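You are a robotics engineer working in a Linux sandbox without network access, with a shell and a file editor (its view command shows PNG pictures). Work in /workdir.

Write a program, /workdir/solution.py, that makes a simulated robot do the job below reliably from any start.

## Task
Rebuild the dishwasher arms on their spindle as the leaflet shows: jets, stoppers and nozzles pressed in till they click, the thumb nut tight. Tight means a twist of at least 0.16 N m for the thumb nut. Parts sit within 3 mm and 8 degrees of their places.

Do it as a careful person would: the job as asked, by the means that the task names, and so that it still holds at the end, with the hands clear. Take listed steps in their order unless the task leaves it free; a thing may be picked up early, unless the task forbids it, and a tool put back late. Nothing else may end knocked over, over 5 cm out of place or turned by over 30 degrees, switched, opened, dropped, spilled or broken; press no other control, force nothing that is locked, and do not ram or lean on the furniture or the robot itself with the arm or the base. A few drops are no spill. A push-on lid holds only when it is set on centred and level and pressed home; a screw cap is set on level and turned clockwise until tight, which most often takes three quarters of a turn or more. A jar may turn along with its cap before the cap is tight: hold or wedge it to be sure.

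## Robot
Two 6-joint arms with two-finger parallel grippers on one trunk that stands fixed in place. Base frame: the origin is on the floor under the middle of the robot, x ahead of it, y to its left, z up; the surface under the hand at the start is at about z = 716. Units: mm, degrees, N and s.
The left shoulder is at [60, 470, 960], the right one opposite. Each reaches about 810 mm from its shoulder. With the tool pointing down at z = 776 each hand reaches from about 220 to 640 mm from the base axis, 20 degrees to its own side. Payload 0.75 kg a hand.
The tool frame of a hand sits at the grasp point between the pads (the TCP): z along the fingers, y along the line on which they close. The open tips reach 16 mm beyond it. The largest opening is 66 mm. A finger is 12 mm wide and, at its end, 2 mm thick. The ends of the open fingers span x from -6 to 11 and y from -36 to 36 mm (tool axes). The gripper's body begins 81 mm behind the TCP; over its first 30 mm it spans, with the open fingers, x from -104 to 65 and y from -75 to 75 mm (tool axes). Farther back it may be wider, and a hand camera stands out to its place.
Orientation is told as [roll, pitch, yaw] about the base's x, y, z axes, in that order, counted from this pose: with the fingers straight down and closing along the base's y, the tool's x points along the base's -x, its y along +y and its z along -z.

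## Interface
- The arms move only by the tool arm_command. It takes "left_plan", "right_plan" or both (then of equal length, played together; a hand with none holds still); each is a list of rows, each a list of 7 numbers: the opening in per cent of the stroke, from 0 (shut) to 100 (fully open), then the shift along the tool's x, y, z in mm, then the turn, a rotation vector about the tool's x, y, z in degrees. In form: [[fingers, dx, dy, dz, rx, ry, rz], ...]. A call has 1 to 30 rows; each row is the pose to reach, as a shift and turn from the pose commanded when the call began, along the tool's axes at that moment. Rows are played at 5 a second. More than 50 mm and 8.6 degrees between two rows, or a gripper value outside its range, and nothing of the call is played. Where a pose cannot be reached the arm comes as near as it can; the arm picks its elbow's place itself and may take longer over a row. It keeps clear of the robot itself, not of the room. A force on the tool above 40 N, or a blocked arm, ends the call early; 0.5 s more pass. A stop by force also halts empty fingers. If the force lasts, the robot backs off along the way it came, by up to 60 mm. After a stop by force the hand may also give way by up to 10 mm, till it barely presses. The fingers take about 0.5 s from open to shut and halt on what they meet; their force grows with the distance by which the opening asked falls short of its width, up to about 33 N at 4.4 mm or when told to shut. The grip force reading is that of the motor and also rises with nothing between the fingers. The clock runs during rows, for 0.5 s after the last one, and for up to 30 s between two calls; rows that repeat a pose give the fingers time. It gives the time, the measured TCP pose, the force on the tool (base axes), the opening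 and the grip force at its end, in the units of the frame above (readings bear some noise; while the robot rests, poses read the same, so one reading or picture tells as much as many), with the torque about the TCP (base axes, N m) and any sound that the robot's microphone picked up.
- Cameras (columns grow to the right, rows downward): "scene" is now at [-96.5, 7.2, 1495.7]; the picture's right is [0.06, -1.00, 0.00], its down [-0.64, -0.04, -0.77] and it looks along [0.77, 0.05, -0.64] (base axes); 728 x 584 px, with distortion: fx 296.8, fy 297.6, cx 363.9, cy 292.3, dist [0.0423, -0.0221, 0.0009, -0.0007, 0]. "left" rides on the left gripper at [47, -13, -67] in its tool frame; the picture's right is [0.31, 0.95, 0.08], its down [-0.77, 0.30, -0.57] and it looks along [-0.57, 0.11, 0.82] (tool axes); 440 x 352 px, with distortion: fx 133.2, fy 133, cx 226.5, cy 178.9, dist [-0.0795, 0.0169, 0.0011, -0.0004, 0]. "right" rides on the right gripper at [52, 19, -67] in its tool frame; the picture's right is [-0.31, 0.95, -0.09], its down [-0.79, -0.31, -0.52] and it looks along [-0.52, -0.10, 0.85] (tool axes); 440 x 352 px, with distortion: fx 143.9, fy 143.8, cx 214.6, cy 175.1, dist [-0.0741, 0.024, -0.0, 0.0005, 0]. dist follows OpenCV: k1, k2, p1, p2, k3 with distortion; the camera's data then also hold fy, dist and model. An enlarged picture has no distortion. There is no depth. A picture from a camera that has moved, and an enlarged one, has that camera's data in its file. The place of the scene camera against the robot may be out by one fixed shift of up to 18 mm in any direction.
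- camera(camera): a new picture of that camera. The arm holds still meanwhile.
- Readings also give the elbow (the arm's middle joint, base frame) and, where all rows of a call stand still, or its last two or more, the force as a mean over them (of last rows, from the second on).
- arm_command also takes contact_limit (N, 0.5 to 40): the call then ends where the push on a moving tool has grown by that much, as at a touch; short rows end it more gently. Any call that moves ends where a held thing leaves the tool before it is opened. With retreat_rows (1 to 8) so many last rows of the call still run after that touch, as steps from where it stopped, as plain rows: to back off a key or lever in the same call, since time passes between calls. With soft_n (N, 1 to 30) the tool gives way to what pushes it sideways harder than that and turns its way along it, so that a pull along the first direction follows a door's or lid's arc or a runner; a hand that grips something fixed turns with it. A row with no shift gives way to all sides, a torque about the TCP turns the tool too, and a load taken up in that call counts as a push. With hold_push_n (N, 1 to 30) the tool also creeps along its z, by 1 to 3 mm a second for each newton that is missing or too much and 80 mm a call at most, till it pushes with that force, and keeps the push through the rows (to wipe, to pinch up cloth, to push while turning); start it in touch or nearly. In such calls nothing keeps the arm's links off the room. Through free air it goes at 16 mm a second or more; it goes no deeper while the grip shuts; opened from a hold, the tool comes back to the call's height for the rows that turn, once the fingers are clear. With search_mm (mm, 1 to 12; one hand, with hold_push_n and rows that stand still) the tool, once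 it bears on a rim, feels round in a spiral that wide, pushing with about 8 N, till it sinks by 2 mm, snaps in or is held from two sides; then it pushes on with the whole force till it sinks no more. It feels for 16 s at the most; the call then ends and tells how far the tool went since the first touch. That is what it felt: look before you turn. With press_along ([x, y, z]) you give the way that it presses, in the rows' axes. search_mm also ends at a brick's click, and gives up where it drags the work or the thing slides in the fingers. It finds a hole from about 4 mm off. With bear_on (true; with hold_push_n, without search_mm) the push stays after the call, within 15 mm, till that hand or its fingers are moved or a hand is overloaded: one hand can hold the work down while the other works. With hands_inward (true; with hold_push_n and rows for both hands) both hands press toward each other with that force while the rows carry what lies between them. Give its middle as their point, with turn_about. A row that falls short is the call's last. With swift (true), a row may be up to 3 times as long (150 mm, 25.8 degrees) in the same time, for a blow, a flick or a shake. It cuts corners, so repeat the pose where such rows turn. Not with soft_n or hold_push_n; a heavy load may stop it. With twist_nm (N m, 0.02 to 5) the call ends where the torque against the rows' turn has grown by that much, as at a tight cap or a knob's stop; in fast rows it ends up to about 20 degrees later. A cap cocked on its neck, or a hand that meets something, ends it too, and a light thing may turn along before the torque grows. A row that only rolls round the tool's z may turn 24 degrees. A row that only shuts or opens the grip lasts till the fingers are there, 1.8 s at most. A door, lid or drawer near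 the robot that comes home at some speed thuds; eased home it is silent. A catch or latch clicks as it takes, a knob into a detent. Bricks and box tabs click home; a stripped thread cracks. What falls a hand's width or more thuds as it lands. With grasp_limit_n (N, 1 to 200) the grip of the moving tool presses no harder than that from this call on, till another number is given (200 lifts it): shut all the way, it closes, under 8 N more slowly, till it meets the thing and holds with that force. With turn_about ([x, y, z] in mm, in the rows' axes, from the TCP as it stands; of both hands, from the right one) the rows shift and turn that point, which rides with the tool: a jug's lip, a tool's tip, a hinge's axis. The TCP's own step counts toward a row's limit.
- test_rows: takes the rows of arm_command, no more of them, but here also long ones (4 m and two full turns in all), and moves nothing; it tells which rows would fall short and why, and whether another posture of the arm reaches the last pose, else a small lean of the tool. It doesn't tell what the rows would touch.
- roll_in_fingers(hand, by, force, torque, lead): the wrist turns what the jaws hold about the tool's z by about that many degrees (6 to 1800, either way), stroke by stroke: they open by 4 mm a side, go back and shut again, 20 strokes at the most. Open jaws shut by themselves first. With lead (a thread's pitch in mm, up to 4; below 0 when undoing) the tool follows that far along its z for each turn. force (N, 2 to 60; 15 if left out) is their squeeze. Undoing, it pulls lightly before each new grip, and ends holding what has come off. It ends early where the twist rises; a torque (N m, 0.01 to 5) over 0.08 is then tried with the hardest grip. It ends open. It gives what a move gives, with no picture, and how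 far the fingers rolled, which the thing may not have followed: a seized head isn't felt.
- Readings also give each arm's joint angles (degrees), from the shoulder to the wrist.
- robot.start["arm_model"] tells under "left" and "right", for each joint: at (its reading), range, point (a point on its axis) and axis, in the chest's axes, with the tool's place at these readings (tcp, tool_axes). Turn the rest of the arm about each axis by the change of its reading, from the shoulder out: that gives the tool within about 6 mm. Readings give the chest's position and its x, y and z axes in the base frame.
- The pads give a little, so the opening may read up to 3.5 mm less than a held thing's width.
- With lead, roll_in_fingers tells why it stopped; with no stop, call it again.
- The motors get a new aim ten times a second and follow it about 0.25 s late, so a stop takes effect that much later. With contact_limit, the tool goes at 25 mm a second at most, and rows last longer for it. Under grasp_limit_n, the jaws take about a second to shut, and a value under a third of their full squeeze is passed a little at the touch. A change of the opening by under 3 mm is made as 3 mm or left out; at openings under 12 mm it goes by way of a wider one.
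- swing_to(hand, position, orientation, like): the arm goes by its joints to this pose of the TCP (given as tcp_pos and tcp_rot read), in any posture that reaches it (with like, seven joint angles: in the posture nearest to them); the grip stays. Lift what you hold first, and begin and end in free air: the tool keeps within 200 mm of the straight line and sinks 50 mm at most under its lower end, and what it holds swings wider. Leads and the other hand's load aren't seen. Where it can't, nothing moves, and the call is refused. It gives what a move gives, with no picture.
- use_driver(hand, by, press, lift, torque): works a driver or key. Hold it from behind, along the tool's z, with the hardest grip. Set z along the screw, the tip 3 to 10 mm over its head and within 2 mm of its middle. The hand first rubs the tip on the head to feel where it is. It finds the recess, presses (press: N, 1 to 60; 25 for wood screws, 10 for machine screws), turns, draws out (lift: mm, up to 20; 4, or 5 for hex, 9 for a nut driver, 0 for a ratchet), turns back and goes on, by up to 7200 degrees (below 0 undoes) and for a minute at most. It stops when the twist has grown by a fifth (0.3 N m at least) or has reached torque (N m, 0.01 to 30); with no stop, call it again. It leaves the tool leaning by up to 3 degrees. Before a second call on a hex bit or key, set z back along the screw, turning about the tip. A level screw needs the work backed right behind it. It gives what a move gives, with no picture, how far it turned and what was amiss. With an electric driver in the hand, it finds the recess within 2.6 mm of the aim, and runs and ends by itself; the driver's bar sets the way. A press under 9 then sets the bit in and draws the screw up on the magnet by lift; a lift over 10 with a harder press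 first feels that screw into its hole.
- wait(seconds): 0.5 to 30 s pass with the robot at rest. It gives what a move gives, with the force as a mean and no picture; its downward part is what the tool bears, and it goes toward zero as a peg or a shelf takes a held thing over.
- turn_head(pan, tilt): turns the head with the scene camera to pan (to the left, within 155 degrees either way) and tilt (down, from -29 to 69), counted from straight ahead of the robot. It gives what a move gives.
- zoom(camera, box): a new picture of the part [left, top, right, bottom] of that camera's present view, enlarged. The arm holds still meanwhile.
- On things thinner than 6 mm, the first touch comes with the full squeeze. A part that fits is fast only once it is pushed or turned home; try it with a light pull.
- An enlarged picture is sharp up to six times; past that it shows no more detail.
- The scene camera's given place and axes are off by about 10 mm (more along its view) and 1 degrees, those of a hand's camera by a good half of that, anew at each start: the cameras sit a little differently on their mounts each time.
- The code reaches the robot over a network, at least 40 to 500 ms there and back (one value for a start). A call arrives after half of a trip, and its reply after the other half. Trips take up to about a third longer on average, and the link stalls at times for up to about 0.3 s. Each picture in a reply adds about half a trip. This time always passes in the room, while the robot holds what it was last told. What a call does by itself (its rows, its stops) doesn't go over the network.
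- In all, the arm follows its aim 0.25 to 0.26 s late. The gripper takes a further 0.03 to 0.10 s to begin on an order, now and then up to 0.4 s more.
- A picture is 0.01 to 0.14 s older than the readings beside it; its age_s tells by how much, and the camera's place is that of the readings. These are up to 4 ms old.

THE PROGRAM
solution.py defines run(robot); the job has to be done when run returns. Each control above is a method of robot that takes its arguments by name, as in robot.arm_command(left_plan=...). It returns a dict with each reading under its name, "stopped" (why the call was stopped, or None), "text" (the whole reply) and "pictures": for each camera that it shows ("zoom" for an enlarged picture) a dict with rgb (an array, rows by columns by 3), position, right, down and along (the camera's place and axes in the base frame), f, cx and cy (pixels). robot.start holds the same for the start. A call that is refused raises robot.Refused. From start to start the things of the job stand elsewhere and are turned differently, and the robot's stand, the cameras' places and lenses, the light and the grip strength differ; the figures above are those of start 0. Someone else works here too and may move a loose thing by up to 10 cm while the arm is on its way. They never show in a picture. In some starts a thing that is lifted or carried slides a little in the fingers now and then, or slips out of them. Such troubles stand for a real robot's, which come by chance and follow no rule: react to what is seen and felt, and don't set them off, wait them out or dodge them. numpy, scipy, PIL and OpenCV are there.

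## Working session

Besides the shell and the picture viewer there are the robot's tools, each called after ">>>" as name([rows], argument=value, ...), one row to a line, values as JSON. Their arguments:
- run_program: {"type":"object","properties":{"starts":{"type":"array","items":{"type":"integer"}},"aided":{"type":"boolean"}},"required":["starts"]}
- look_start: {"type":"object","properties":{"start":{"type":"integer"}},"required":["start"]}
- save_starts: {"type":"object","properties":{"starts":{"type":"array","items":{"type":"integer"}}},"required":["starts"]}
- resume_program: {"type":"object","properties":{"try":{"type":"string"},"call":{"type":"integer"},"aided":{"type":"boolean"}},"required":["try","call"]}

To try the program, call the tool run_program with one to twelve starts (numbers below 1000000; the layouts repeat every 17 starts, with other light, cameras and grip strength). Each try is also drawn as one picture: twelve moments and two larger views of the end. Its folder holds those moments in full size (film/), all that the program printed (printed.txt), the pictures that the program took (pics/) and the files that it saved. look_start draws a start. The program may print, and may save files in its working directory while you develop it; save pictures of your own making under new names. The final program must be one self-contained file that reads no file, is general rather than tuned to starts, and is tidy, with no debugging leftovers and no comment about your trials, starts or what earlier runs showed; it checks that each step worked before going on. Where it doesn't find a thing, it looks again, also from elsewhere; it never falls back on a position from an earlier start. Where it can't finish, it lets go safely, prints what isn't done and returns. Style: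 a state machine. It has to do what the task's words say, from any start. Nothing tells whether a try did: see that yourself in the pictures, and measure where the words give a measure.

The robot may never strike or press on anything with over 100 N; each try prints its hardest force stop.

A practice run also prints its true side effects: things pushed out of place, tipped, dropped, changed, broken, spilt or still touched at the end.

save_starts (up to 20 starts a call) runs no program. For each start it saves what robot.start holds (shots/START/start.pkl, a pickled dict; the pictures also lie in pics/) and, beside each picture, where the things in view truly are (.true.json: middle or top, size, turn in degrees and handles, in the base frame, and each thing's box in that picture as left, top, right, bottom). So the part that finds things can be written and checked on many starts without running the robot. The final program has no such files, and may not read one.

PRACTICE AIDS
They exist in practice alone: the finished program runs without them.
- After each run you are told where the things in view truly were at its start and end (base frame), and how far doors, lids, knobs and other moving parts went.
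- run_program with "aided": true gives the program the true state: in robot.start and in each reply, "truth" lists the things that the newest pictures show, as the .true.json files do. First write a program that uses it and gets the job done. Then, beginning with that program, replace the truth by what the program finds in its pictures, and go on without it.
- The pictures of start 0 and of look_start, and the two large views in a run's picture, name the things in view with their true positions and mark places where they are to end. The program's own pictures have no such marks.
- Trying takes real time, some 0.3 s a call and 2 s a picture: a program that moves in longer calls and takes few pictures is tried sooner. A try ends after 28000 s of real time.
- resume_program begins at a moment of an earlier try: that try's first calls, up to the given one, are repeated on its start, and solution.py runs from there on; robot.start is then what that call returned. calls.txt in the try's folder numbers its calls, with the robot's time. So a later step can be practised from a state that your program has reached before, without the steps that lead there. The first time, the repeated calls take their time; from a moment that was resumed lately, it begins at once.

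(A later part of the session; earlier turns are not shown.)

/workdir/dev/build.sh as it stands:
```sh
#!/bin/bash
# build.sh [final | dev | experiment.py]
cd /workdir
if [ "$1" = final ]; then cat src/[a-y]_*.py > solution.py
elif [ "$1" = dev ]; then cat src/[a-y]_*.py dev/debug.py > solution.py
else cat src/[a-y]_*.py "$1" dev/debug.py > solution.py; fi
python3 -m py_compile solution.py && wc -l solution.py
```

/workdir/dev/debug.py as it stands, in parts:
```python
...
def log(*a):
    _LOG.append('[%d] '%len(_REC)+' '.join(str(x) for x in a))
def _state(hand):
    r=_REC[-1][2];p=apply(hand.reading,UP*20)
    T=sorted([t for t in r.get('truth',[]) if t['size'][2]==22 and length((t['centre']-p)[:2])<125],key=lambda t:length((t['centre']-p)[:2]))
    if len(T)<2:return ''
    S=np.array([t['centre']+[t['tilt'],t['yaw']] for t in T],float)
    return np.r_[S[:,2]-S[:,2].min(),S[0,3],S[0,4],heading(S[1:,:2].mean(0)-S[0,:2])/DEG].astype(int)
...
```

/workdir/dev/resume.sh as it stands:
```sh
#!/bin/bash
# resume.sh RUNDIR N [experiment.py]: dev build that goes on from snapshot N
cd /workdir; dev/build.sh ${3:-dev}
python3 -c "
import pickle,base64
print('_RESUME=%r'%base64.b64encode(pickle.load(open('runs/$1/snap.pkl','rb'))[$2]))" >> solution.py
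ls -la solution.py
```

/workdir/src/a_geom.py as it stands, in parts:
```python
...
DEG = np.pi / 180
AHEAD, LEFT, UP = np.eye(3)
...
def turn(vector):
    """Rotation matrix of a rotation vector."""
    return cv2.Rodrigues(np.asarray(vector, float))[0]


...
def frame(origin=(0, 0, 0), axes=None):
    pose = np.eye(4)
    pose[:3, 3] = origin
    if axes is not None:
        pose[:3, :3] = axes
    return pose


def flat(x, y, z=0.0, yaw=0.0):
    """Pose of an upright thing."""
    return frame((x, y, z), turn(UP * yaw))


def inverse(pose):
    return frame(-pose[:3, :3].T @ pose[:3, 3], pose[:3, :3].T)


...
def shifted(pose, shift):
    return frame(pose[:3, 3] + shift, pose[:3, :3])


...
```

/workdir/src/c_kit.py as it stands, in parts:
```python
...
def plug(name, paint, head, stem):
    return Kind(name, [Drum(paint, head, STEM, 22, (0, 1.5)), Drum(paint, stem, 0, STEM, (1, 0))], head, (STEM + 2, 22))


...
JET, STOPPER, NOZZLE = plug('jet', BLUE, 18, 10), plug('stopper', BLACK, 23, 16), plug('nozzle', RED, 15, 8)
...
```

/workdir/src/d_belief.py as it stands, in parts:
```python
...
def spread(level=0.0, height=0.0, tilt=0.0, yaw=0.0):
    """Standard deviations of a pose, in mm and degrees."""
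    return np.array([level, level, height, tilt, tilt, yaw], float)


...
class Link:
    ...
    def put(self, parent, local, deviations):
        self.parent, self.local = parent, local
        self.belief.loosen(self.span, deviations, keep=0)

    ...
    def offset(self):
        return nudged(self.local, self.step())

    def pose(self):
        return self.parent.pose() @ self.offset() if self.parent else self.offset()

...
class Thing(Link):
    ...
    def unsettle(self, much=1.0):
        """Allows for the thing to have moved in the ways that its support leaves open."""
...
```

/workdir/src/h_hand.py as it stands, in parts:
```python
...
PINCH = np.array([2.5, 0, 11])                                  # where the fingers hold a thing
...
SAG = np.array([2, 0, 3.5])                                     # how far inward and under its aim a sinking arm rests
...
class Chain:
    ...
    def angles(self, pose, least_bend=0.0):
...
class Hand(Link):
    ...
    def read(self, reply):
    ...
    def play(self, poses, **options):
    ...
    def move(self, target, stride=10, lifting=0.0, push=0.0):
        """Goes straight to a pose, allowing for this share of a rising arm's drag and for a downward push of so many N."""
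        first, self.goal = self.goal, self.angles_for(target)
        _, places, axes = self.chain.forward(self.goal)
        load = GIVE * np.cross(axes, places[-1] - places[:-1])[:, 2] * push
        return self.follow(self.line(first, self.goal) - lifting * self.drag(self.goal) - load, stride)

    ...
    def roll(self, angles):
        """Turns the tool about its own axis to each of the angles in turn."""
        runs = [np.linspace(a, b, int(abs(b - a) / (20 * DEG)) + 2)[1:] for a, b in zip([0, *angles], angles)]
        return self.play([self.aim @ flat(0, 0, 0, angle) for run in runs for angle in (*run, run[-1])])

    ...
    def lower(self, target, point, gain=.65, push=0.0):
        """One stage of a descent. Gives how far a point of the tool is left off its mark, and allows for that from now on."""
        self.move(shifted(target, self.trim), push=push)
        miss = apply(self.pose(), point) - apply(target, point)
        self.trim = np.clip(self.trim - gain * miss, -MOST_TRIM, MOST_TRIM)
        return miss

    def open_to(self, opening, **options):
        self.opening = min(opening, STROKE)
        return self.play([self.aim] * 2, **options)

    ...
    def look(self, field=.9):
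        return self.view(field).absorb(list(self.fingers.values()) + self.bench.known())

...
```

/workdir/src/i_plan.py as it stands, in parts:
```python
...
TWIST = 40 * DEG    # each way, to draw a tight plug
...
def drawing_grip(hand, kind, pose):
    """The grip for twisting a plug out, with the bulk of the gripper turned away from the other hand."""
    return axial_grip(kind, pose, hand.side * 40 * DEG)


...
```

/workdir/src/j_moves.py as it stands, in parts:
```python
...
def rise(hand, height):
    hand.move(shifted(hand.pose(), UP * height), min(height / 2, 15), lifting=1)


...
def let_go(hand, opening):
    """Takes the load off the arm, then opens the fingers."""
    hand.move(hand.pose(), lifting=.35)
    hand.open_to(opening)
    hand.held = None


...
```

```bash
cd /workdir && dev/lg 029_start1 88 101 'see\|] r ' ; dev/lg 029_start16 183 249 'see\|stage 42\|stage 28\|stage 17\|stage 9\|] [rl] [12345] .* w \(16\|29\|34\|33\|28\)'
```

```text
[88] stage 9 [0.6 0.5 -0.5]
[89] r 1 [0 2 1 6] -> [470.3 -92.6 844.4] F [10 9 2] w 32.2 
[90] stage 3 [-0.2 0. -0.6]
[90] held [2.82 0.03 17.32] [-0.07 -0. -1.]
[91] r 1 [0 0 0 5] -> [470.1 -92.3 843.0] F [-2 -2 0] w 32.2 
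[91] sink 68.0 [0.1 0.3 70.9] -1.7
[92] r 1 [0 0 0 6] -> [470.8 -91.7 842.3] F [4 3 5] w 32.2 
[92] sink 62.0 [0.9 1. 70.2] 2.4
[93] r 1 [0 1 0 9] -> [470.6 -91.9 834.9] F [3 2 6] w 32.2 
[93] sink 53.14285714285714 [0.7 0.8 62.8] 3.6
[94] r 1 [0 1 0 9] -> [470.2 -92.1 825.3] F [4 3 6] w 32.2 
[94] sink 44.285714285714285 [0.3 0.5 53.2] 3.3
[95] r 1 [0 1 0 9] -> [470.4 -91.9 817.4] F [4 3 5] w 32.2 
[95] sink 35.42857142857143 [0.6 0.7 45.3] 2.5
[96] r 1 [0 1 0 9] -> [470.3 -91.9 807.9] F [4 3 6] w 32.2 
[96] sink 26.57142857142857 [0.5 0.6 35.8] 3.6
[97] r 1 [0 1 0 9] -> [470.4 -92.0 799.8] F [4 3 5] w 32.2 
[97] sink 17.714285714285708 [0.7 0.5 27.7] 3.1
[98] r 1 [0 1 0 9] -> [469.4 -92.6 790.8] F [4 4 4] w 32.2 
[98] sink 8.857142857142854 [-0.3 -0.2 18.7] 2.1
[99] r 1 [0 0 0 9] -> [469.4 -92.6 781.8] F [4 3 5] w 32.2 
[99] sink 0.0 [-0.2 -0.3 9.7] 3.1
[100] r 1 [0 0 0 3] -> [469.2 -92.4 778.6] F [4 3 5] w 32.2 
[100] sink -3 [-0.4 -0.1 6.5] 2.8
[101] r 1 [0 0 0 3] -> [469.3 -92.4 775.3] F [3 3 5] w 32.2 
[101] sink -6 [-0.3 -0.1 3.2] 3.0
[101] TROUBLE the thrust washer is stuck on the spindle
[101] STATE recover 135.8
[183] r 1 [44 0 0 6] -> [363.6 -389.9 760.6] F [3 -1 6] w 29.2 
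[183] final [-0.6 -0.7 -0.9]
[184] r 2 [0 0 0 0] {'grasp_limit_n': 6.0} -> [362.0 -388.4 759.0] F [0 -1 4] w 16.8 
[185] r 2 [0 0 0 0] {'grasp_limit_n': 200.0} -> [360.9 -388.7 759.1] F [-2 1 5] w 16.3 
[186] held [-1.11 -0.02 26.88] [0.1 -0. -1.]
[187] r 7 [0 -6 3 -17] -> [360.1 -389.1 763.9] F [-3 -1 -13] w 16.3 
[188] r 3 [0 9 16 12] -> [359.9 -372.3 764.3] F [-11 -3 2] w 16.3 
[188] slide [-1.9 -3.2 5.6 -0.1 0.4 -0.6]
[189] r 2 [0 -2 20 0] -> [360.6 -352.9 763.4] F [-10 -4 2] w 16.3 
[189] slide [-2.3 -3.5 4.9 0. 0.1 -0.8]
[190] r 3 [0 -5 20 0] -> [362.3 -332.2 762.8] F [-11 -5 1] w 16.3 
[190] slide [-2.8 -3.2 4.2 0. 0.4 -0.7]
[191] r 3 [0 -9 20 0] -> [364.8 -311.1 763.3] F [-10 -7 3] w 16.3 
[191] slide [-2.5 -3.5 4.6 0. 0.4 -0.6]
[192] r 3 [0 -12 19 -1] -> [367.0 -289.2 763.4] F [-11 -6 2] w 16.3 
[192] slide [-2.7 -3.9 4.7 0. 0.4 -0.7]
[193] r 3 [0 -15 18 -1] -> [369.7 -263.7 764.2] F [-10 -7 2] w 16.3 
[193] slide [-2.6 -1.6 5.4 -0.1 0.3 -0.7]
[194] r 3 [0 -18 16 -1] -> [372.5 -240.4 764.0] F [-11 -8 3] w 16.3 
[194] slide [-2.3 -2.5 4.9 -0.3 0.2 -0.6]
[195] r 3 [0 -21 14 -1] -> [376.0 -217.1 764.4] F [-11 -10 2] w 16.3 
[195] slide [-1.6 -4.1 5.5 -0.1 0.5 -0.5]
[196] r 3 [0 -23 12 -2] -> [378.8 -190.8 764.4] F [-10 -10 1] w 16.3 
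[196] slide [-1. -3.8 5.3 -0.2 0.4 -0.4]
[197] r 3 [0 -25 9 -2] -> [380.8 -163.2 764.0] F [-10 -11 3] w 16.3 
[197] slide [-0.6 -2.9 4.8 -0.4 0.6 -0.7]
[198] r 3 [0 -27 7 -2] -> [381.5 -136.3 764.6] F [-9 -11 3] w 16.3 
[198] slide [-1.2 -3.6 5.1 -0.5 0.4 -0.6]
[199] r 3 [0 -28 3 -2] -> [382.8 -108.3 763.4] F [-10 -13 3] w 16.3 
[199] slide [-0.8 -3.8 4. -0.3 0.5 -0.4]
[200] r 3 [0 -29 0 -2] -> [382.8 -79.2 764.1] F [-2 -4 3] w 16.3 
[200] slide [-0.7 -3.5 4.6 -0.4 0.5 -0.5]
[201] r 1 [0 4 1 0] -> [382.7 -78.8 763.8] F [1 3 1] w 16.3 
[201] sink 8 [0. 0.5 4.1] -2.2
[202] r 1 [0 0 0 4] -> [381.7 -79.2 763.3] F [2 4 3] w 16.3 
[202] sink 4 [-1. 0.1 3.6] 0.0
[203] r 1 [0 0 0 3] -> [382.1 -79.4 760.7] F [-1 -1 5] w 16.3 
[203] sink 1 [-0.7 -0.2 1.] 2.1
[204] r 1 [0 0 0 3] -> [382.5 -78.5 760.8] F [0 -1 9] w 16.3 
[204] sink -2 [-0.2 0.9 1.1] 5.5
[205] r 2 [0 -2 -1 -10] -> [382.6 -78.4 760.8] F [1 1 2] w 16.3 
[206] r 2 [44 0 0 0] -> [382.6 -78.4 760.8] F [1 1 1] w 29.2 
[207] r 4 [44 -1 -4 -49] -> [383.5 -78.3 790.5] F [0 -2 -9] w 29.2 
[208] STATE choose None
[208] STATE draw None
[209] r 20 [44 4 -19 -37] -> [400.8 -77.1 827.6] F [0 1 -8] w 29.2 
[210] r 3 [44 1 -9 30] -> [402.5 -77.1 824.1] F [1 3 6] w 29.2 
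[211] r 2 [44 3 -3 12] -> [399.1 -79.8 810.8] F [2 2 5] w 29.2 
[213] r 2 [44 5 -4 15] -> [393.6 -79.5 795.1] F [1 1 5] w 29.2 
[215] r 2 [44 3 -4 11] -> [388.3 -80.9 782.1] F [3 2 4] w 29.2 
[217] r 1 [44 1 -2 7] -> [387.1 -81.3 775.7] F [2 2 6] w 29.2 
[219] r 1 [44 1 -1 6] -> [385.8 -81.8 770.2] F [2 3 5] w 29.2 
[220] stage 3 [0.7 -0.4 -0.5]
[221] r 1 [44 1 0 7] -> [384.2 -80.9 763.9] F [3 2 5] w 29.2 
[221] final [-0.4 0.4 0.5]
[222] r 2 [0 0 0 0] {'grasp_limit_n': 6.0} -> [383.5 -80.7 763.1] F [4 4 5] w 17.0 
[223] r 2 [0 0 0 0] {'grasp_limit_n': 200.0} -> [383.6 -80.7 762.9] F [7 6 7] w 16.6 
[224] held [-1.05 0.04 28.6] [0. 0. -1.]
[224] STATE steady None
[225] l 3 [52 3 0 -55] -> [320.9 470.9 1081.2] F [1 1 -8] w 34.0 
[226] swin l {'position': [358.01 -14.22 897.67] 'orientation': [0.03 -57.77 -73.49]} -> [360.2 -13.3 895.5] F [1 -2 5] w 34.0 
[227] l 4 [52 65 -4 35] -> [354.9 -8.9 821.3] F [1 -3 6] w 34.0 
[228] l 2 [52 12 -5 5] -> [350.6 -7.6 809.1] F [3 -2 5] w 34.0 
[230] l 2 [52 14 -9 5] -> [339.8 -6.2 795.4] F [3 -3 6] w 34.0 
[232] l 2 [52 10 -3 5] -> [335.4 -6.2 784.0] F [0 -3 6] w 34.0 
[234] l 1 [52 8 -1 3] -> [333.9 -5.3 776.9] F [3 -2 6] w 34.0 
[236] l 1 [52 6 -1 2] -> [333.5 -3.8 769.4] F [2 -1 6] w 34.0 
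[237] stage 3 [0.5 0.4 -1.4]
[238] l 1 [52 5 0 3] -> [332.7 -2.9 763.3] F [-2 3 7] w 34.0 
[238] final [-0. 1.1 -0.8]
[239] l 2 [0 0 0 0] {'grasp_limit_n': 6.0} -> [332.2 -3.3 763.3] F [-4 7 7] w 21.6 
[240] l 2 [0 0 0 0] {'grasp_limit_n': 200.0} -> [332.6 -3.6 763.5] F [-2 4 6] w 20.9 
[241] l 4 [0 37 0 4] -> [332.4 -3.8 763.1] F [1 1 21] w 21.2 
[241] STATE twist 263.4
[242] r 3 [0 -1 10 -25] -> [383.5 -80.9 763.5] F [-6 -7 -11] w 16.6 
[243] r 14 [0 0 0 0] -> [383.9 -80.9 764.4] F [8 10 -8] w 16.1 
[243] RES twist 1 2.0 [8. 10. -8.] [1. 1. 21.] [1 0 0 0 0 0 1 102 146]
[244] r 1 [0 0 0 -1] -> [383.9 -80.9 764.4] F [9 10 -10] w 16.1 
[245] r 14 [0 0 0 0] -> [384.3 -80.9 765.3] F [12 12 -7] w 16.1 
[245] RES twist 2 2.9 [12. 12. -7.] [1. 1. 21.] [1 0 0 0 0 0 1 72 146]
[246] r 1 [0 0 0 -1] -> [384.3 -80.9 765.3] F [9 9 -7] w 16.1 
[247] r 14 [0 0 0 0] -> [383.9 -80.1 766.1] F [9 11 -9] w 16.3 
[247] RES twist 3 3.7 [9. 11. -9.] [1. 1. 21.] [1 0 0 0 0 0 0 69 147]
[248] r 1 [0 0 0 -1] -> [384.0 -80.1 766.1] F [14 16 -11] w 16.3 
[249] r 14 [0 0 0 0] -> [377.4 -72.2 769.5] F [2 5 1] w 0.0 stopped in row 14 (right hand): the held thing left the tool; the commanded pose is now the measured one 
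[249] TROUBLE the right arm stopped in row 14 (right hand): the held thing left the tool; the commanded pose is now the measured one
[249] STATE recover 281.0
```

View /workdir/runs/029_start16/film.png

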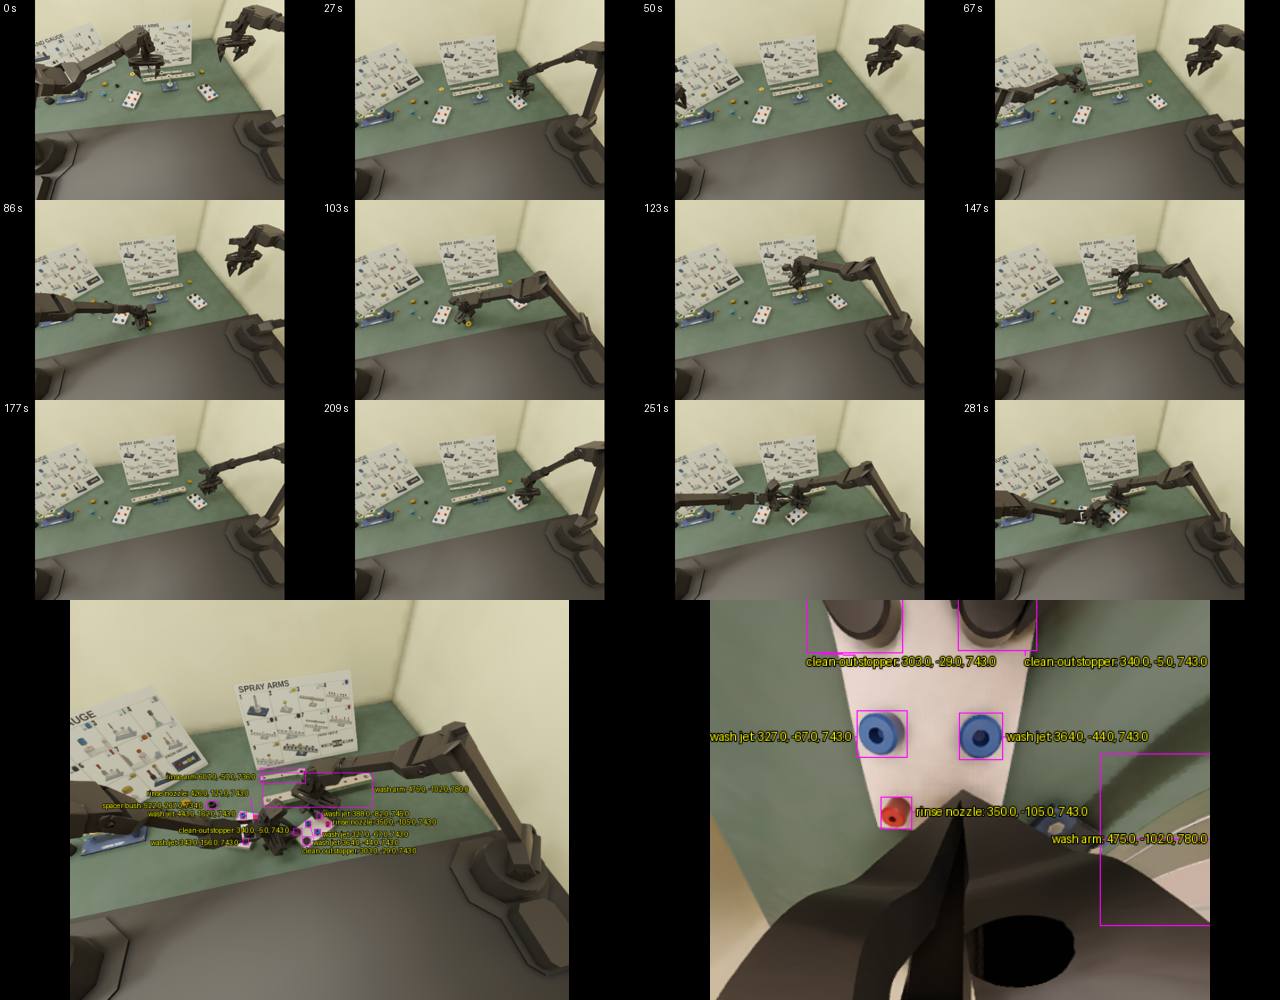

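```bash
cd /workdir && cat > dev/x12.py <<'E'

def _experiment(job):
    hand,helper,anchor,steady,rack,seat=job.job;A=hand.aim;a0=0;T=hand.pose()
    def rep(tag,r):log('RES',tag,_state(hand)[[0,-3,-2,-1]],int(100*r['right_ft_torque'][2]),hand.force.round(),((hand.reading[:3,3]-P)*10).astype(int),hand.width,r['right_gripper_force'])
    P=hand.reading[:3,3]
    for a in(0,10,20,40,20,0,-20,-40,-20,0):
        rep(a,hand.play([A@flat(0,0,0,x*DEG) for x in np.linspace(a0,a,3)[1:]]));a0=a
    for p in(0,8,14,20):rep('pull %d'%p,hand.move(T,lifting=1,push=-p))
E
head -3 runs/029_start16/calls.txt | cut -c1-100; dev/resume.sh 029_start16 241 dev/x12.py
```

```text
1 1.1 s swing_to
2 3.3 s swing_to
3 4.4 s turn_head
1805 solution.py
-rw-r--r-- 1 agent agent 574004 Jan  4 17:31 solution.py
```

>>> resume_program(try="029_start16", call=241, aided=true)

```text
start 16: the program ran to its end; ended at 277 s after 14 calls; force stops 0; side effects: arm nozzle rack is still touched; arm jet3 is still touched; arm plug2 is still touched; picture: runs/030_start16/film.png
truly, at the start (base frame, mm): thrust washer middle [630.0, 163.0, 729.0], turned -107.0 degrees; wash arm middle [556.0, -108.0, 739.0], turned -87.0 degrees; spacer bush middle [522.0, 267.0, 734.0], turned -75.0 degrees; rinse arm middle [607.0, -57.0, 736.0], turned -89.0 degrees; wash jet middle [360.0, 196.0, 743.0], turned 104.0 degrees; wash jet middle [390.0, -333.0, 743.0], turned 129.0 degrees; wash jet middle [364.0, -390.0, 743.0], turned 3.0 degrees; wash jet middle [343.0, 156.0, 743.0], turned -109.0 degrees; wash jet middle [443.0, 162.0, 743.0], turned 9.0 degrees; wash jet middle [406.0, -374.0, 743.0], turned 95.0 degrees; clean-out stopper middle [432.0, -317.0, 743.0], turned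 -134.0 degrees; clean-out stopper middle [448.0, -358.0, 743.0], turned -44.0 degrees; rinse nozzle middle [348.0, -349.0, 743.0], turned 106.0 degrees; rinse nozzle middle [402.0, 179.0, 743.0], turned -152.0 degrees; rinse nozzle middle [385.0, 138.0, 743.0], turned -132.0 degrees; rinse nozzle middle [426.0, 121.0, 743.0], turned -32.0 degrees
truly, at the end (base frame, mm): thrust washer middle [475.0, -102.0, 764.0], turned -160.0 degrees; wash arm middle [475.0, -102.0, 780.0], turned -84.0 degrees; spacer bush middle [522.0, 267.0, 734.0], turned -75.0 degrees; rinse arm middle [607.0, -57.0, 736.0], turned -89.0 degrees; wash jet middle [360.0, 196.0, 743.0], turned 104.0 degrees; wash jet middle [326.0, -66.0, 745.0], turned -134.0 degrees; wash jet middle [387.0, -82.0, 746.0], turned 100.0 degrees; wash jet middle [343.0, 156.0, 743.0], turned -109.0 degrees; wash jet middle [443.0, 162.0, 743.0], turned 9.0 degrees; wash jet middle [363.0, -43.0, 745.0], turned -164.0 degrees; clean-out stopper middle [302.0, -28.0, 744.0], turned -74.0 degrees; clean-out stopper middle [340.0, -5.0, 744.0], turned 31.0 degrees; rinse nozzle middle [349.0, -104.0, 746.0], turned -165.0 degrees; rinse nozzle middle [402.0, 179.0, 743.0], turned -152.0 degrees; rinse nozzle middle [385.0, 138.0, 743.0], turned -132.0 degrees; rinse nozzle middle [426.0, 121.0, 743.0], turned -32.0 degrees
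```

```bash
cd /workdir && dev/sm 030
```

```text
030_start16
[1] 0 [0 0 105 147] 4 [5 6 5.] [-3 0 -2] 16.6 29.9
[2] 10 [0 0 101 146] 14 [-8 -8 1.] [-9 3 -2] 16.6 31.0
[3] 20 [0 0 93 146] 10 [-0 -0 3.] [-10 4 -2] 16.6 30.9
[4] 40 [0 0 77 146] 10 [-8 -11 4.] [-10 0 -1] 16.3 30.0
[5] 20 [0 0 80 146] -16 [-2 -3 4.] [-9 -4 0] 16.1 29.6
[6] 0 [0 0 94 146] -1 [-7 -9 4.] [-7 -4 0] 16.3 29.6
[7] -20 [0 0 108 146] -34 [-5 -5 3.] [-8 -4 0] 16.3 30.4
[8] -40 [0 0 128 146] -5 [-6 -7 3.] [-7 -4 0] 16.1 29.9
[9] -20 [0 0 115 146] 7 [-5 -7 3.] [-10 -4 0] 16.3 30.1
[10] 0 [0 0 102 146] 33 [-3 -2 5.] [-10 -3 0] 16.3 30.2
[11] pull 0 [0 0 100 146] 17 [-4 -5 -9.] [-10 -4 1] 16.3 29.9
[12] pull 8 [1 1 100 146] 1 [-6 -9 -14.] [-10 -5 8] 16.3 30.5
[13] pull 14 [2 1 100 146] 1 [-2 -6 -16.] [-6 -3 12] 16.3 30.2
[14] pull 20 [2 1 100 147] 7 [-1 -5 -19.] [14 7 31] 16.1 29.5
```

```bash
cd /workdir && cat > dev/x12.py <<'E'

def _experiment(job):
    hand,helper,anchor,steady,rack,seat=job.job;plug=hand.held;z=0
    for n,(mode,pull) in enumerate([('one',3),('swift',3),('swift',0),('rock',4),('swift',6),('one',6),('swift2',3),('swift',3),('swift',3),('swift',3),('swift',3),('swift',3),('swift',3)]):
        try:
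            let_go(hand,26);plug.put(rack,shifted(seat,UP*z),spread(.3,2,2));rack.unsettle(1);hand.look();z=plug.offset()[2,3]-6
            T=drawing_grip(hand,JET,plug.pose())@frame((-1,0,min(z,3)));hand.trim=turn(UP*hand.angles[0])@SAG
            for i in range(2):miss=hand.lower(T,PINCH)
            log('RES z',round(z,1),_state(hand)[[0,-3,-2,-1]],'miss',miss.round(1),'next',mode,pull)
            hand.open_to(0);T=hand.pose();hand.move(T,25,lifting=1,push=-pull);A=hand.aim;R=lambda a:A@flat(0,0,0,a*DEG)
            if mode=='one':hand.roll([TWIST,-TWIST,0])
            if mode=='swift':hand.play([R(a) for a in(35,35,-35,-35,0)],swift=True)
            if mode=='swift2':hand.play([R(a) for a in(35,-35,35,-35,0)],swift=True)
            if mode=='rock':
                c=frame(UP*20);hand.play([A@c@frame(axes=turn(AHEAD*a*DEG))@inverse(c) for a in(4,8,2,-4,-8,-2,4,8,2,-4,-8,0)])
            log('RES    rose',round(hand.pose()[2,3]-T[2,3],1),_state(hand),hand.force.round(),hand.width)
            if hand.pose()[2,3]-T[2,3]+z>9:break
        except Trouble:pass
    rise(hand,8);log('RES end',_state(hand))
E
dev/resume.sh 029_start16 241 dev/x12.py >/dev/null
```

```text
(no output)
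```

>>> resume_program(try="029_start16", call=241, aided=true)

```text
start 16: the program ran to its end; ended at 280 s after 16 calls; force stops 0; side effects: arm nozzle rack is still touched; arm jet3 is still touched; arm plug2 is still touched; picture: runs/031_start16/film.png
truly, at the start (base frame, mm): thrust washer middle [630.0, 163.0, 729.0], turned -107.0 degrees; wash arm middle [556.0, -108.0, 739.0], turned -87.0 degrees; spacer bush middle [522.0, 267.0, 734.0], turned -75.0 degrees; rinse arm middle [607.0, -57.0, 736.0], turned -89.0 degrees; wash jet middle [360.0, 196.0, 743.0], turned 104.0 degrees; wash jet middle [390.0, -333.0, 743.0], turned 129.0 degrees; wash jet middle [364.0, -390.0, 743.0], turned 3.0 degrees; wash jet middle [343.0, 156.0, 743.0], turned -109.0 degrees; wash jet middle [443.0, 162.0, 743.0], turned 9.0 degrees; wash jet middle [406.0, -374.0, 743.0], turned 95.0 degrees; clean-out stopper middle [432.0, -317.0, 743.0], turned -134.0 degrees; clean-out stopper middle [448.0, -358.0, 743.0], turned -44.0 degrees; rinse nozzle middle [348.0, -349.0, 743.0], turned 106.0 degrees; rinse nozzle middle [402.0, 179.0, 743.0], turned -152.0 degrees; rinse nozzle middle [385.0, 138.0, 743.0], turned -132.0 degrees; rinse nozzle middle [426.0, 121.0, 743.0], turned -32.0 degrees
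truly, at the end (base frame, mm): wash arm middle [475.0, -102.0, 780.0], turned -84.0 degrees; spacer bush middle [522.0, 267.0, 734.0], turned -75.0 degrees; rinse arm middle [607.0, -57.0, 736.0], turned -89.0 degrees; wash jet middle [324.0, -66.0, 744.0], turned -135.0 degrees; wash jet middle [384.0, -83.0, 745.0], turned 104.0 degrees; wash jet middle [343.0, 156.0, 743.0], turned -109.0 degrees; wash jet middle [443.0, 162.0, 743.0], turned 9.0 degrees; wash jet middle [362.0, -44.0, 744.0], turned -165.0 degrees; clean-out stopper middle [301.0, -27.0, 743.0], turned -75.0 degrees; clean-out stopper middle [339.0, -5.0, 743.0], turned 31.0 degrees; rinse nozzle middle [346.0, -105.0, 744.0], turned -167.0 degrees; rinse nozzle middle [426.0, 121.0, 743.0], turned -32.0 degrees; nozzle block middle [343.0, -55.0, 735.0], turned 30.0 degrees; jet block middle [393.0, 159.0, 734.0], turned -113.0 degrees; leaflet middle [774.0, -91.0, 859.0], turned -86.0 degrees; gauge cap middle [546.0, 352.0, 734.0], turned -95.0 degrees
~^^^^^^
           ~~~~~~~~~~~~^^
Refused: row 1 steps farther than a row can; nothing moved
```

```bash
cd /workdir && dev/sm 031
```

```text
031_start16
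[5] z 0.2 [0 0 106 147] miss [-1.4 -1 -2.3] next one 3
[8] rose 1.7 [1 0 0 0 0 0 1 101 146] [14 14 -10.] 16.3
[13] z 0.9 [1 0 105 146] miss [0.2 -1.3 -1.8] next swift 3
 job=_load(_b64.b64decode(_RESUME));globals().get('_experiment',Job.run)(job)
```

```bash
cd /workdir && python3 - <<'E'
s=open('dev/x12.py').read()
a=s.index("enumerate(")+10;b=s.index("):\n        try")
s=s[:a]+"[('one',3),('rock',4),('swift',0),('swift',6),('one',6),('one',10),('rock',8)]+[('swift',5)]*8"+s[b:]
s=s.replace("(35,35,-35,-35,0)],swift=True)","(23,46,23,0,-23,-46,-23,0)])")
open('dev/x12.py','w').write(s)
E
dev/resume.sh 029_start16 241 dev/x12.py >/dev/null
```

```text
(no output)
```

>>> resume_program(try="029_start16", call=241, aided=true)

```text
start 16: the program ran to its end; ended at 284 s after 17 calls; force stops 0; side effects: arm nozzle rack is still touched; arm jet3 is still touched; arm plug2 is still touched; picture: runs/032_start16/film.png
truly, at the start (base frame, mm): thrust washer middle [630.0, 163.0, 729.0], turned -107.0 degrees; wash arm middle [556.0, -108.0, 739.0], turned -87.0 degrees; spacer bush middle [522.0, 267.0, 734.0], turned -75.0 degrees; rinse arm middle [607.0, -57.0, 736.0], turned -89.0 degrees; wash jet middle [360.0, 196.0, 743.0], turned 104.0 degrees; wash jet middle [390.0, -333.0, 743.0], turned 129.0 degrees; wash jet middle [364.0, -390.0, 743.0], turned 3.0 degrees; wash jet middle [343.0, 156.0, 743.0], turned -109.0 degrees; wash jet middle [443.0, 162.0, 743.0], turned 9.0 degrees; wash jet middle [406.0, -374.0, 743.0], turned 95.0 degrees; clean-out stopper middle [432.0, -317.0, 743.0], turned -134.0 degrees; clean-out stopper middle [448.0, -358.0, 743.0], turned -44.0 degrees; rinse nozzle middle [348.0, -349.0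, 743.0], turned 106.0 degrees; rinse nozzle middle [402.0, 179.0, 743.0], turned -152.0 degrees; rinse nozzle middle [385.0, 138.0, 743.0], turned -132.0 degrees; rinse nozzle middle [426.0, 121.0, 743.0], turned -32.0 degrees
truly, at the end (base frame, mm): wash arm middle [475.0, -102.0, 780.0], turned -84.0 degrees; spacer bush middle [522.0, 267.0, 734.0], turned -75.0 degrees; rinse arm middle [607.0, -57.0, 736.0], turned -89.0 degrees; wash jet middle [324.0, -66.0, 750.0], turned -136.0 degrees; wash jet middle [384.0, -84.0, 756.0], turned 101.0 degrees; wash jet middle [343.0, 156.0, 743.0], turned -109.0 degrees; wash jet middle [443.0, 162.0, 743.0], turned 9.0 degrees; wash jet middle [363.0, -45.0, 750.0], turned -166.0 degrees; clean-out stopper middle [302.0, -27.0, 745.0], turned -76.0 degrees; clean-out stopper middle [341.0, -5.0, 745.0], turned 31.0 degrees; rinse nozzle middle [346.0, -105.0, 755.0], turned -136.0 degrees; rinse nozzle middle [426.0, 121.0, 743.0], turned -32.0 degrees; nozzle block middle [344.0, -56.0, 741.0], turned 29.0 degrees; jet block middle [393.0, 159.0, 734.0], turned -113.0 degrees; leaflet middle [774.0, -91.0, 859.0], turned -86.0 degrees; gauge cap middle [546.0, 352.0, 734.0], turned -95.0 degrees
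```

```bash
cd /workdir && dev/sm 032
```

```text
032_start16
[5] z 0.2 [0 0 106 147] miss [-1.4 -1 -2.3] next one 3
[8] rose 1.8 [1 1 0 0 0 0 1 101 146] [13 13 -9.] 16.3
[13] z 0.9 [1 0 105 146] miss [0.1 -1.5 -1.8] next rock 4
[16] rose 13.2 [10 5 9 5 0 0 5 101 145] [-14 -17 -5.] 16.3
[17] end [11 5 10 5 0 0 5 101 144]
```

```bash
cd /workdir && sed -i "s/('rock',4),//;s/,('rock',8)//" dev/x12.py && dev/resume.sh 029_start16 241 dev/x12.py >/dev/null
```

```text
(no output)
```

>>> resume_program(try="029_start16", call=241, aided=true)

```text
start 16: the program ran to its end; ended at 379 s after 105 calls; force stops 0; side effects: arm nozzle rack is still touched; arm jet3 is still touched; arm plug2 is still touched; picture: runs/033_start16/film.png
truly, at the start (base frame, mm): thrust washer middle [630.0, 163.0, 729.0], turned -107.0 degrees; wash arm middle [556.0, -108.0, 739.0], turned -87.0 degrees; spacer bush middle [522.0, 267.0, 734.0], turned -75.0 degrees; rinse arm middle [607.0, -57.0, 736.0], turned -89.0 degrees; wash jet middle [360.0, 196.0, 743.0], turned 104.0 degrees; wash jet middle [390.0, -333.0, 743.0], turned 129.0 degrees; wash jet middle [364.0, -390.0, 743.0], turned 3.0 degrees; wash jet middle [343.0, 156.0, 743.0], turned -109.0 degrees; wash jet middle [443.0, 162.0, 743.0], turned 9.0 degrees; wash jet middle [406.0, -374.0, 743.0], turned 95.0 degrees; clean-out stopper middle [432.0, -317.0, 743.0], turned -134.0 degrees; clean-out stopper middle [448.0, -358.0, 743.0], turned -44.0 degrees; rinse nozzle middle [348.0, -349.0, 743.0], turned 106.0 degrees; rinse nozzle middle [402.0, 179.0, 743.0], turned -152.0 degrees; rinse nozzle middle [385.0, 138.0, 743.0], turned -132.0 degrees; rinse nozzle middle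 [426.0, 121.0, 743.0], turned -32.0 degrees
truly, at the end (base frame, mm): wash arm middle [475.0, -102.0, 780.0], turned -84.0 degrees; spacer bush middle [522.0, 267.0, 734.0], turned -75.0 degrees; rinse arm middle [607.0, -57.0, 736.0], turned -89.0 degrees; wash jet middle [317.0, -64.0, 744.0], turned -142.0 degrees; wash jet middle [375.0, -88.0, 753.0], turned 159.0 degrees; wash jet middle [343.0, 156.0, 743.0], turned -109.0 degrees; wash jet middle [443.0, 162.0, 743.0], turned 9.0 degrees; wash jet middle [358.0, -47.0, 744.0], turned -172.0 degrees; clean-out stopper middle [300.0, -24.0, 743.0], turned -81.0 degrees; clean-out stopper middle [340.0, -5.0, 743.0], turned 30.0 degrees; rinse nozzle middle [335.0, -106.0, 744.0], turned -173.0 degrees; rinse nozzle middle [426.0, 121.0, 743.0], turned -32.0 degrees; nozzle block middle [337.0, -56.0, 735.0], turned 23.0 degrees; jet block middle [393.0, 159.0, 734.0], turned -113.0 degrees; leaflet middle [774.0, -91.0, 859.0], turned -86.0 degrees; gauge cap middle [546.0, 352.0, 734.0], turned -95.0 degrees
```

```bash
cd /workdir && dev/sm 033
```

```text
033_start16
[5] z 0.2 [0 0 106 147] miss [-1.9 -0.5 -2.5] next one 3
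[8] rose 1.9 [1 0 0 0 0 0 2 103 146] [9 8 -9.] 16.1
[13] z 0.8 [1 0 105 145] miss [0.2 -0.9 -2 ] next swift 0
[16] rose 2 [1 0 0 0 0 0 1 101 145] [12 11 -6.] 16.3
[21] z 1 [1 0 104 145] miss [-0.4 -1.2 -2.5] next swift 6
[24] rose 3.4 [2 1 0 1 0 0 1 101 144] [2 -1 -11.] 16.3
[29] z 1.6 [1 0 104 144] miss [0.7 -1.8 -2.4] next one 6
[32] rose 2.2 [2 0 0 0 0 0 1 100 144] [8 9 -11.] 16.3
[37] z 2.2 [2 0 103 144] miss [0.4 -1.4 -1.9] next one 10
[40] rose 3.8 [4 1 1 1 0 0 1 100 145] [8 9 -13.] 16.3
[45] z 3.2 [3 0 104 145] miss [0.6 -1.1 -0.3] next swift 5
[48] rose 2 [4 0 0 0 0 0 1 101 145] [4 2 -11.] 16.3
[53] z 3.4 [4 0 104 145] miss [1.6 -0.9 -0.5] next swift 5
[56] rose 2.4 [4 0 0 0 0 0 1 101 145] [3 2 -10.] 16.3
[61] z 3.8 [4 0 104 145] miss [-0.1 -1.1 -2.6] next swift 5
[64] rose 2 [5 0 0 0 0 0 1 101 144] [7 4 -11.] 16.3
[69] z 4.2 [4 0 103 144] miss [-0.3 -1.6 -2 ] next swift 5
[72] rose 2.5 [5 0 0 0 0 0 1 101 143] [-0 -3 -11.] 16.3
[77] z 4.7 [5 0 102 143] miss [-0.3 -1.7 -3.3] next swift 5
[80] rose 2.5 [6 0 0 0 0 0 1 125 143] [3 -1 -10.] 16.3
[85] z 5.3 [5 0 131 143] miss [0.2 -0.8 -4 ] next swift 5
[88] rose 2.2 [6 0 0 0 0 0 1 155 142] [5 2 -11.] 16.3
[93] z 6.2 [6 0 161 143] miss [-0.6 -2.6 -5.3] next swift 5
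[96] rose 1.4 [8 1 0 0 0 0 1 160 140] [7 7 -10.] 16.1
[101] z 7.2 [7 0 160 140] miss [0.6 -3.4 -6.3] next swift 5
[104] rose 1.8 [9 1 0 1 0 0 0 160 139] [3 1 -9.] 16.1
[105] end [10 1 1 1 0 0 1 159 139]
```

```bash
cd /workdir && dev/lg 033_start16 94 105 'RES' ; python3 - <<'E'
import pickle
st,rec=pickle.load(open('/workdir/runs/033_start16/rec.pkl','rb'))
for i in(7,39,79,95,103,104):r=rec[i][2];print(i+1,r['left_tcp_pos'],r['left_wrist_force'],r['right_tcp_pos'],r['right_ft_torque'],r['text'][:90].replace('\n',' '))
print(sorted({t['name'] for n,k,r in rec for t in r.get('truth',[])}))
E
ls runs/033_start16 runs/033_start16/film
```

```text
[94] r 2 [0 0 0 0] -> [380.1 -86.8 760.2] F [0 -1 0] w 16.3 
[95] r 1 [0 -1 10 -21] -> [380.4 -87.1 761.1] F [3 1 -10] w 16.3 
[96] r 8 [0 0 0 0] -> [381.1 -88.0 761.6] F [7 7 -10] w 16.1 
[97] r 3 [0 -1 -12 21] -> [381.1 -87.9 761.1] F [9 10 2] w 16.1 
[98] r 2 [39 0 0 0] -> [380.2 -89.2 760.2] F [7 7 -1] w 26.2 
[99] see spin:74 rack:100 jet:87 jet:100 jet:88 nozz:92 cam [-0.3 -0.2 0.3 0.1 -0.1 -0.]
[100] r 1 [39 3 -2 1] -> [379.7 -89.1 759.9] F [12 11 2] w 26.2 
[101] r 1 [39 2 1 -4] -> [379.4 -89.3 760.0] F [3 1 -2] w 26.7 
[102] r 2 [0 0 0 0] -> [378.5 -88.7 760.3] F [0 -1 0] w 16.3 
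[103] r 1 [0 -3 9 -19] -> [378.5 -88.9 760.6] F [2 3 -10] w 16.3 
[104] r 8 [0 0 0 0] -> [379.7 -90.5 762.1] F [3 1 -9] w 16.1 
[105] r 2 [0 -2 -4 -5] -> [379.4 -90.7 762.8] F [6 9 -17] w 16.1 
8 [332.0, -2.8, 763.0] [-3.3, 3.1, 24.8] [386.0, -84.2, 761.9] [0.07, 0.03, 0.17] time_s: 273.3 left_tcp_pos: [332.0, -2.8, 763.0] left_tcp_rot: [-3.8, -53.6, -70.2] left_w
40 [333.3, -2.0, 763.1] [-1.7, 4.2, 22.6] [386.4, -83.6, 764.1] [0.16, -0.22, 0.18] time_s: 309.7 left_tcp_pos: [333.3, -2.0, 763.1] left_tcp_rot: [-3.6, -53.5, -70.2] left_w
80 [333.0, -2.3, 762.8] [-1.6, 3.1, 22.9] [385.2, -87.9, 763.2] [0.12, -0.32, 0.28] time_s: 353.1 left_tcp_pos: [333.0, -2.3, 762.8] left_tcp_rot: [-3.6, -53.5, -70.3] left_w
96 [333.1, -2.4, 762.8] [-1.2, 2.1, 23.5] [381.1, -88.0, 761.6] [0.12, -0.03, 0.2] time_s: 369.9 left_tcp_pos: [333.1, -2.4, 762.8] left_tcp_rot: [-3.6, -53.5, -70.3] left_w
104 [332.8, -2.6, 762.8] [-1.7, 3.2, 23.0] [379.7, -90.5, 762.1] [0.27, -0.1, 0.16] time_s: 378.4 left_tcp_pos: [332.8, -2.6, 762.8] left_tcp_rot: [-3.6, -53.5, -70.3] left_w
105 [332.6, -2.8, 763.0] [-2.1, 2.7, 24.8] [379.4, -90.7, 762.8] [0.32, -0.46, -0.13] time_s: 379.4 left_tcp_pos: [332.6, -2.8, 763.0] left_tcp_rot: [-3.4, -53.6, -70.6] left_w
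['clean-out stopper', 'gauge cap', 'jet block', 'leaflet', 'nozzle block', 'rinse arm', 'rinse nozzle', 'spacer bush', 'wash arm', 'wash jet']
runs/033_start16:
calls.txt
film
film.png
log.txt
pics
printed.txt
rec.pkl
snap.pkl
solution.py

runs/033_start16/film:
00_262s.png
01_277s.png
02_277s.png
03_292s.png
04_310s.png
05_310s.png
06_327s.png
07_327s.png
08_345s.png
09_364s.png
10_364s.png
11_379s.png
```

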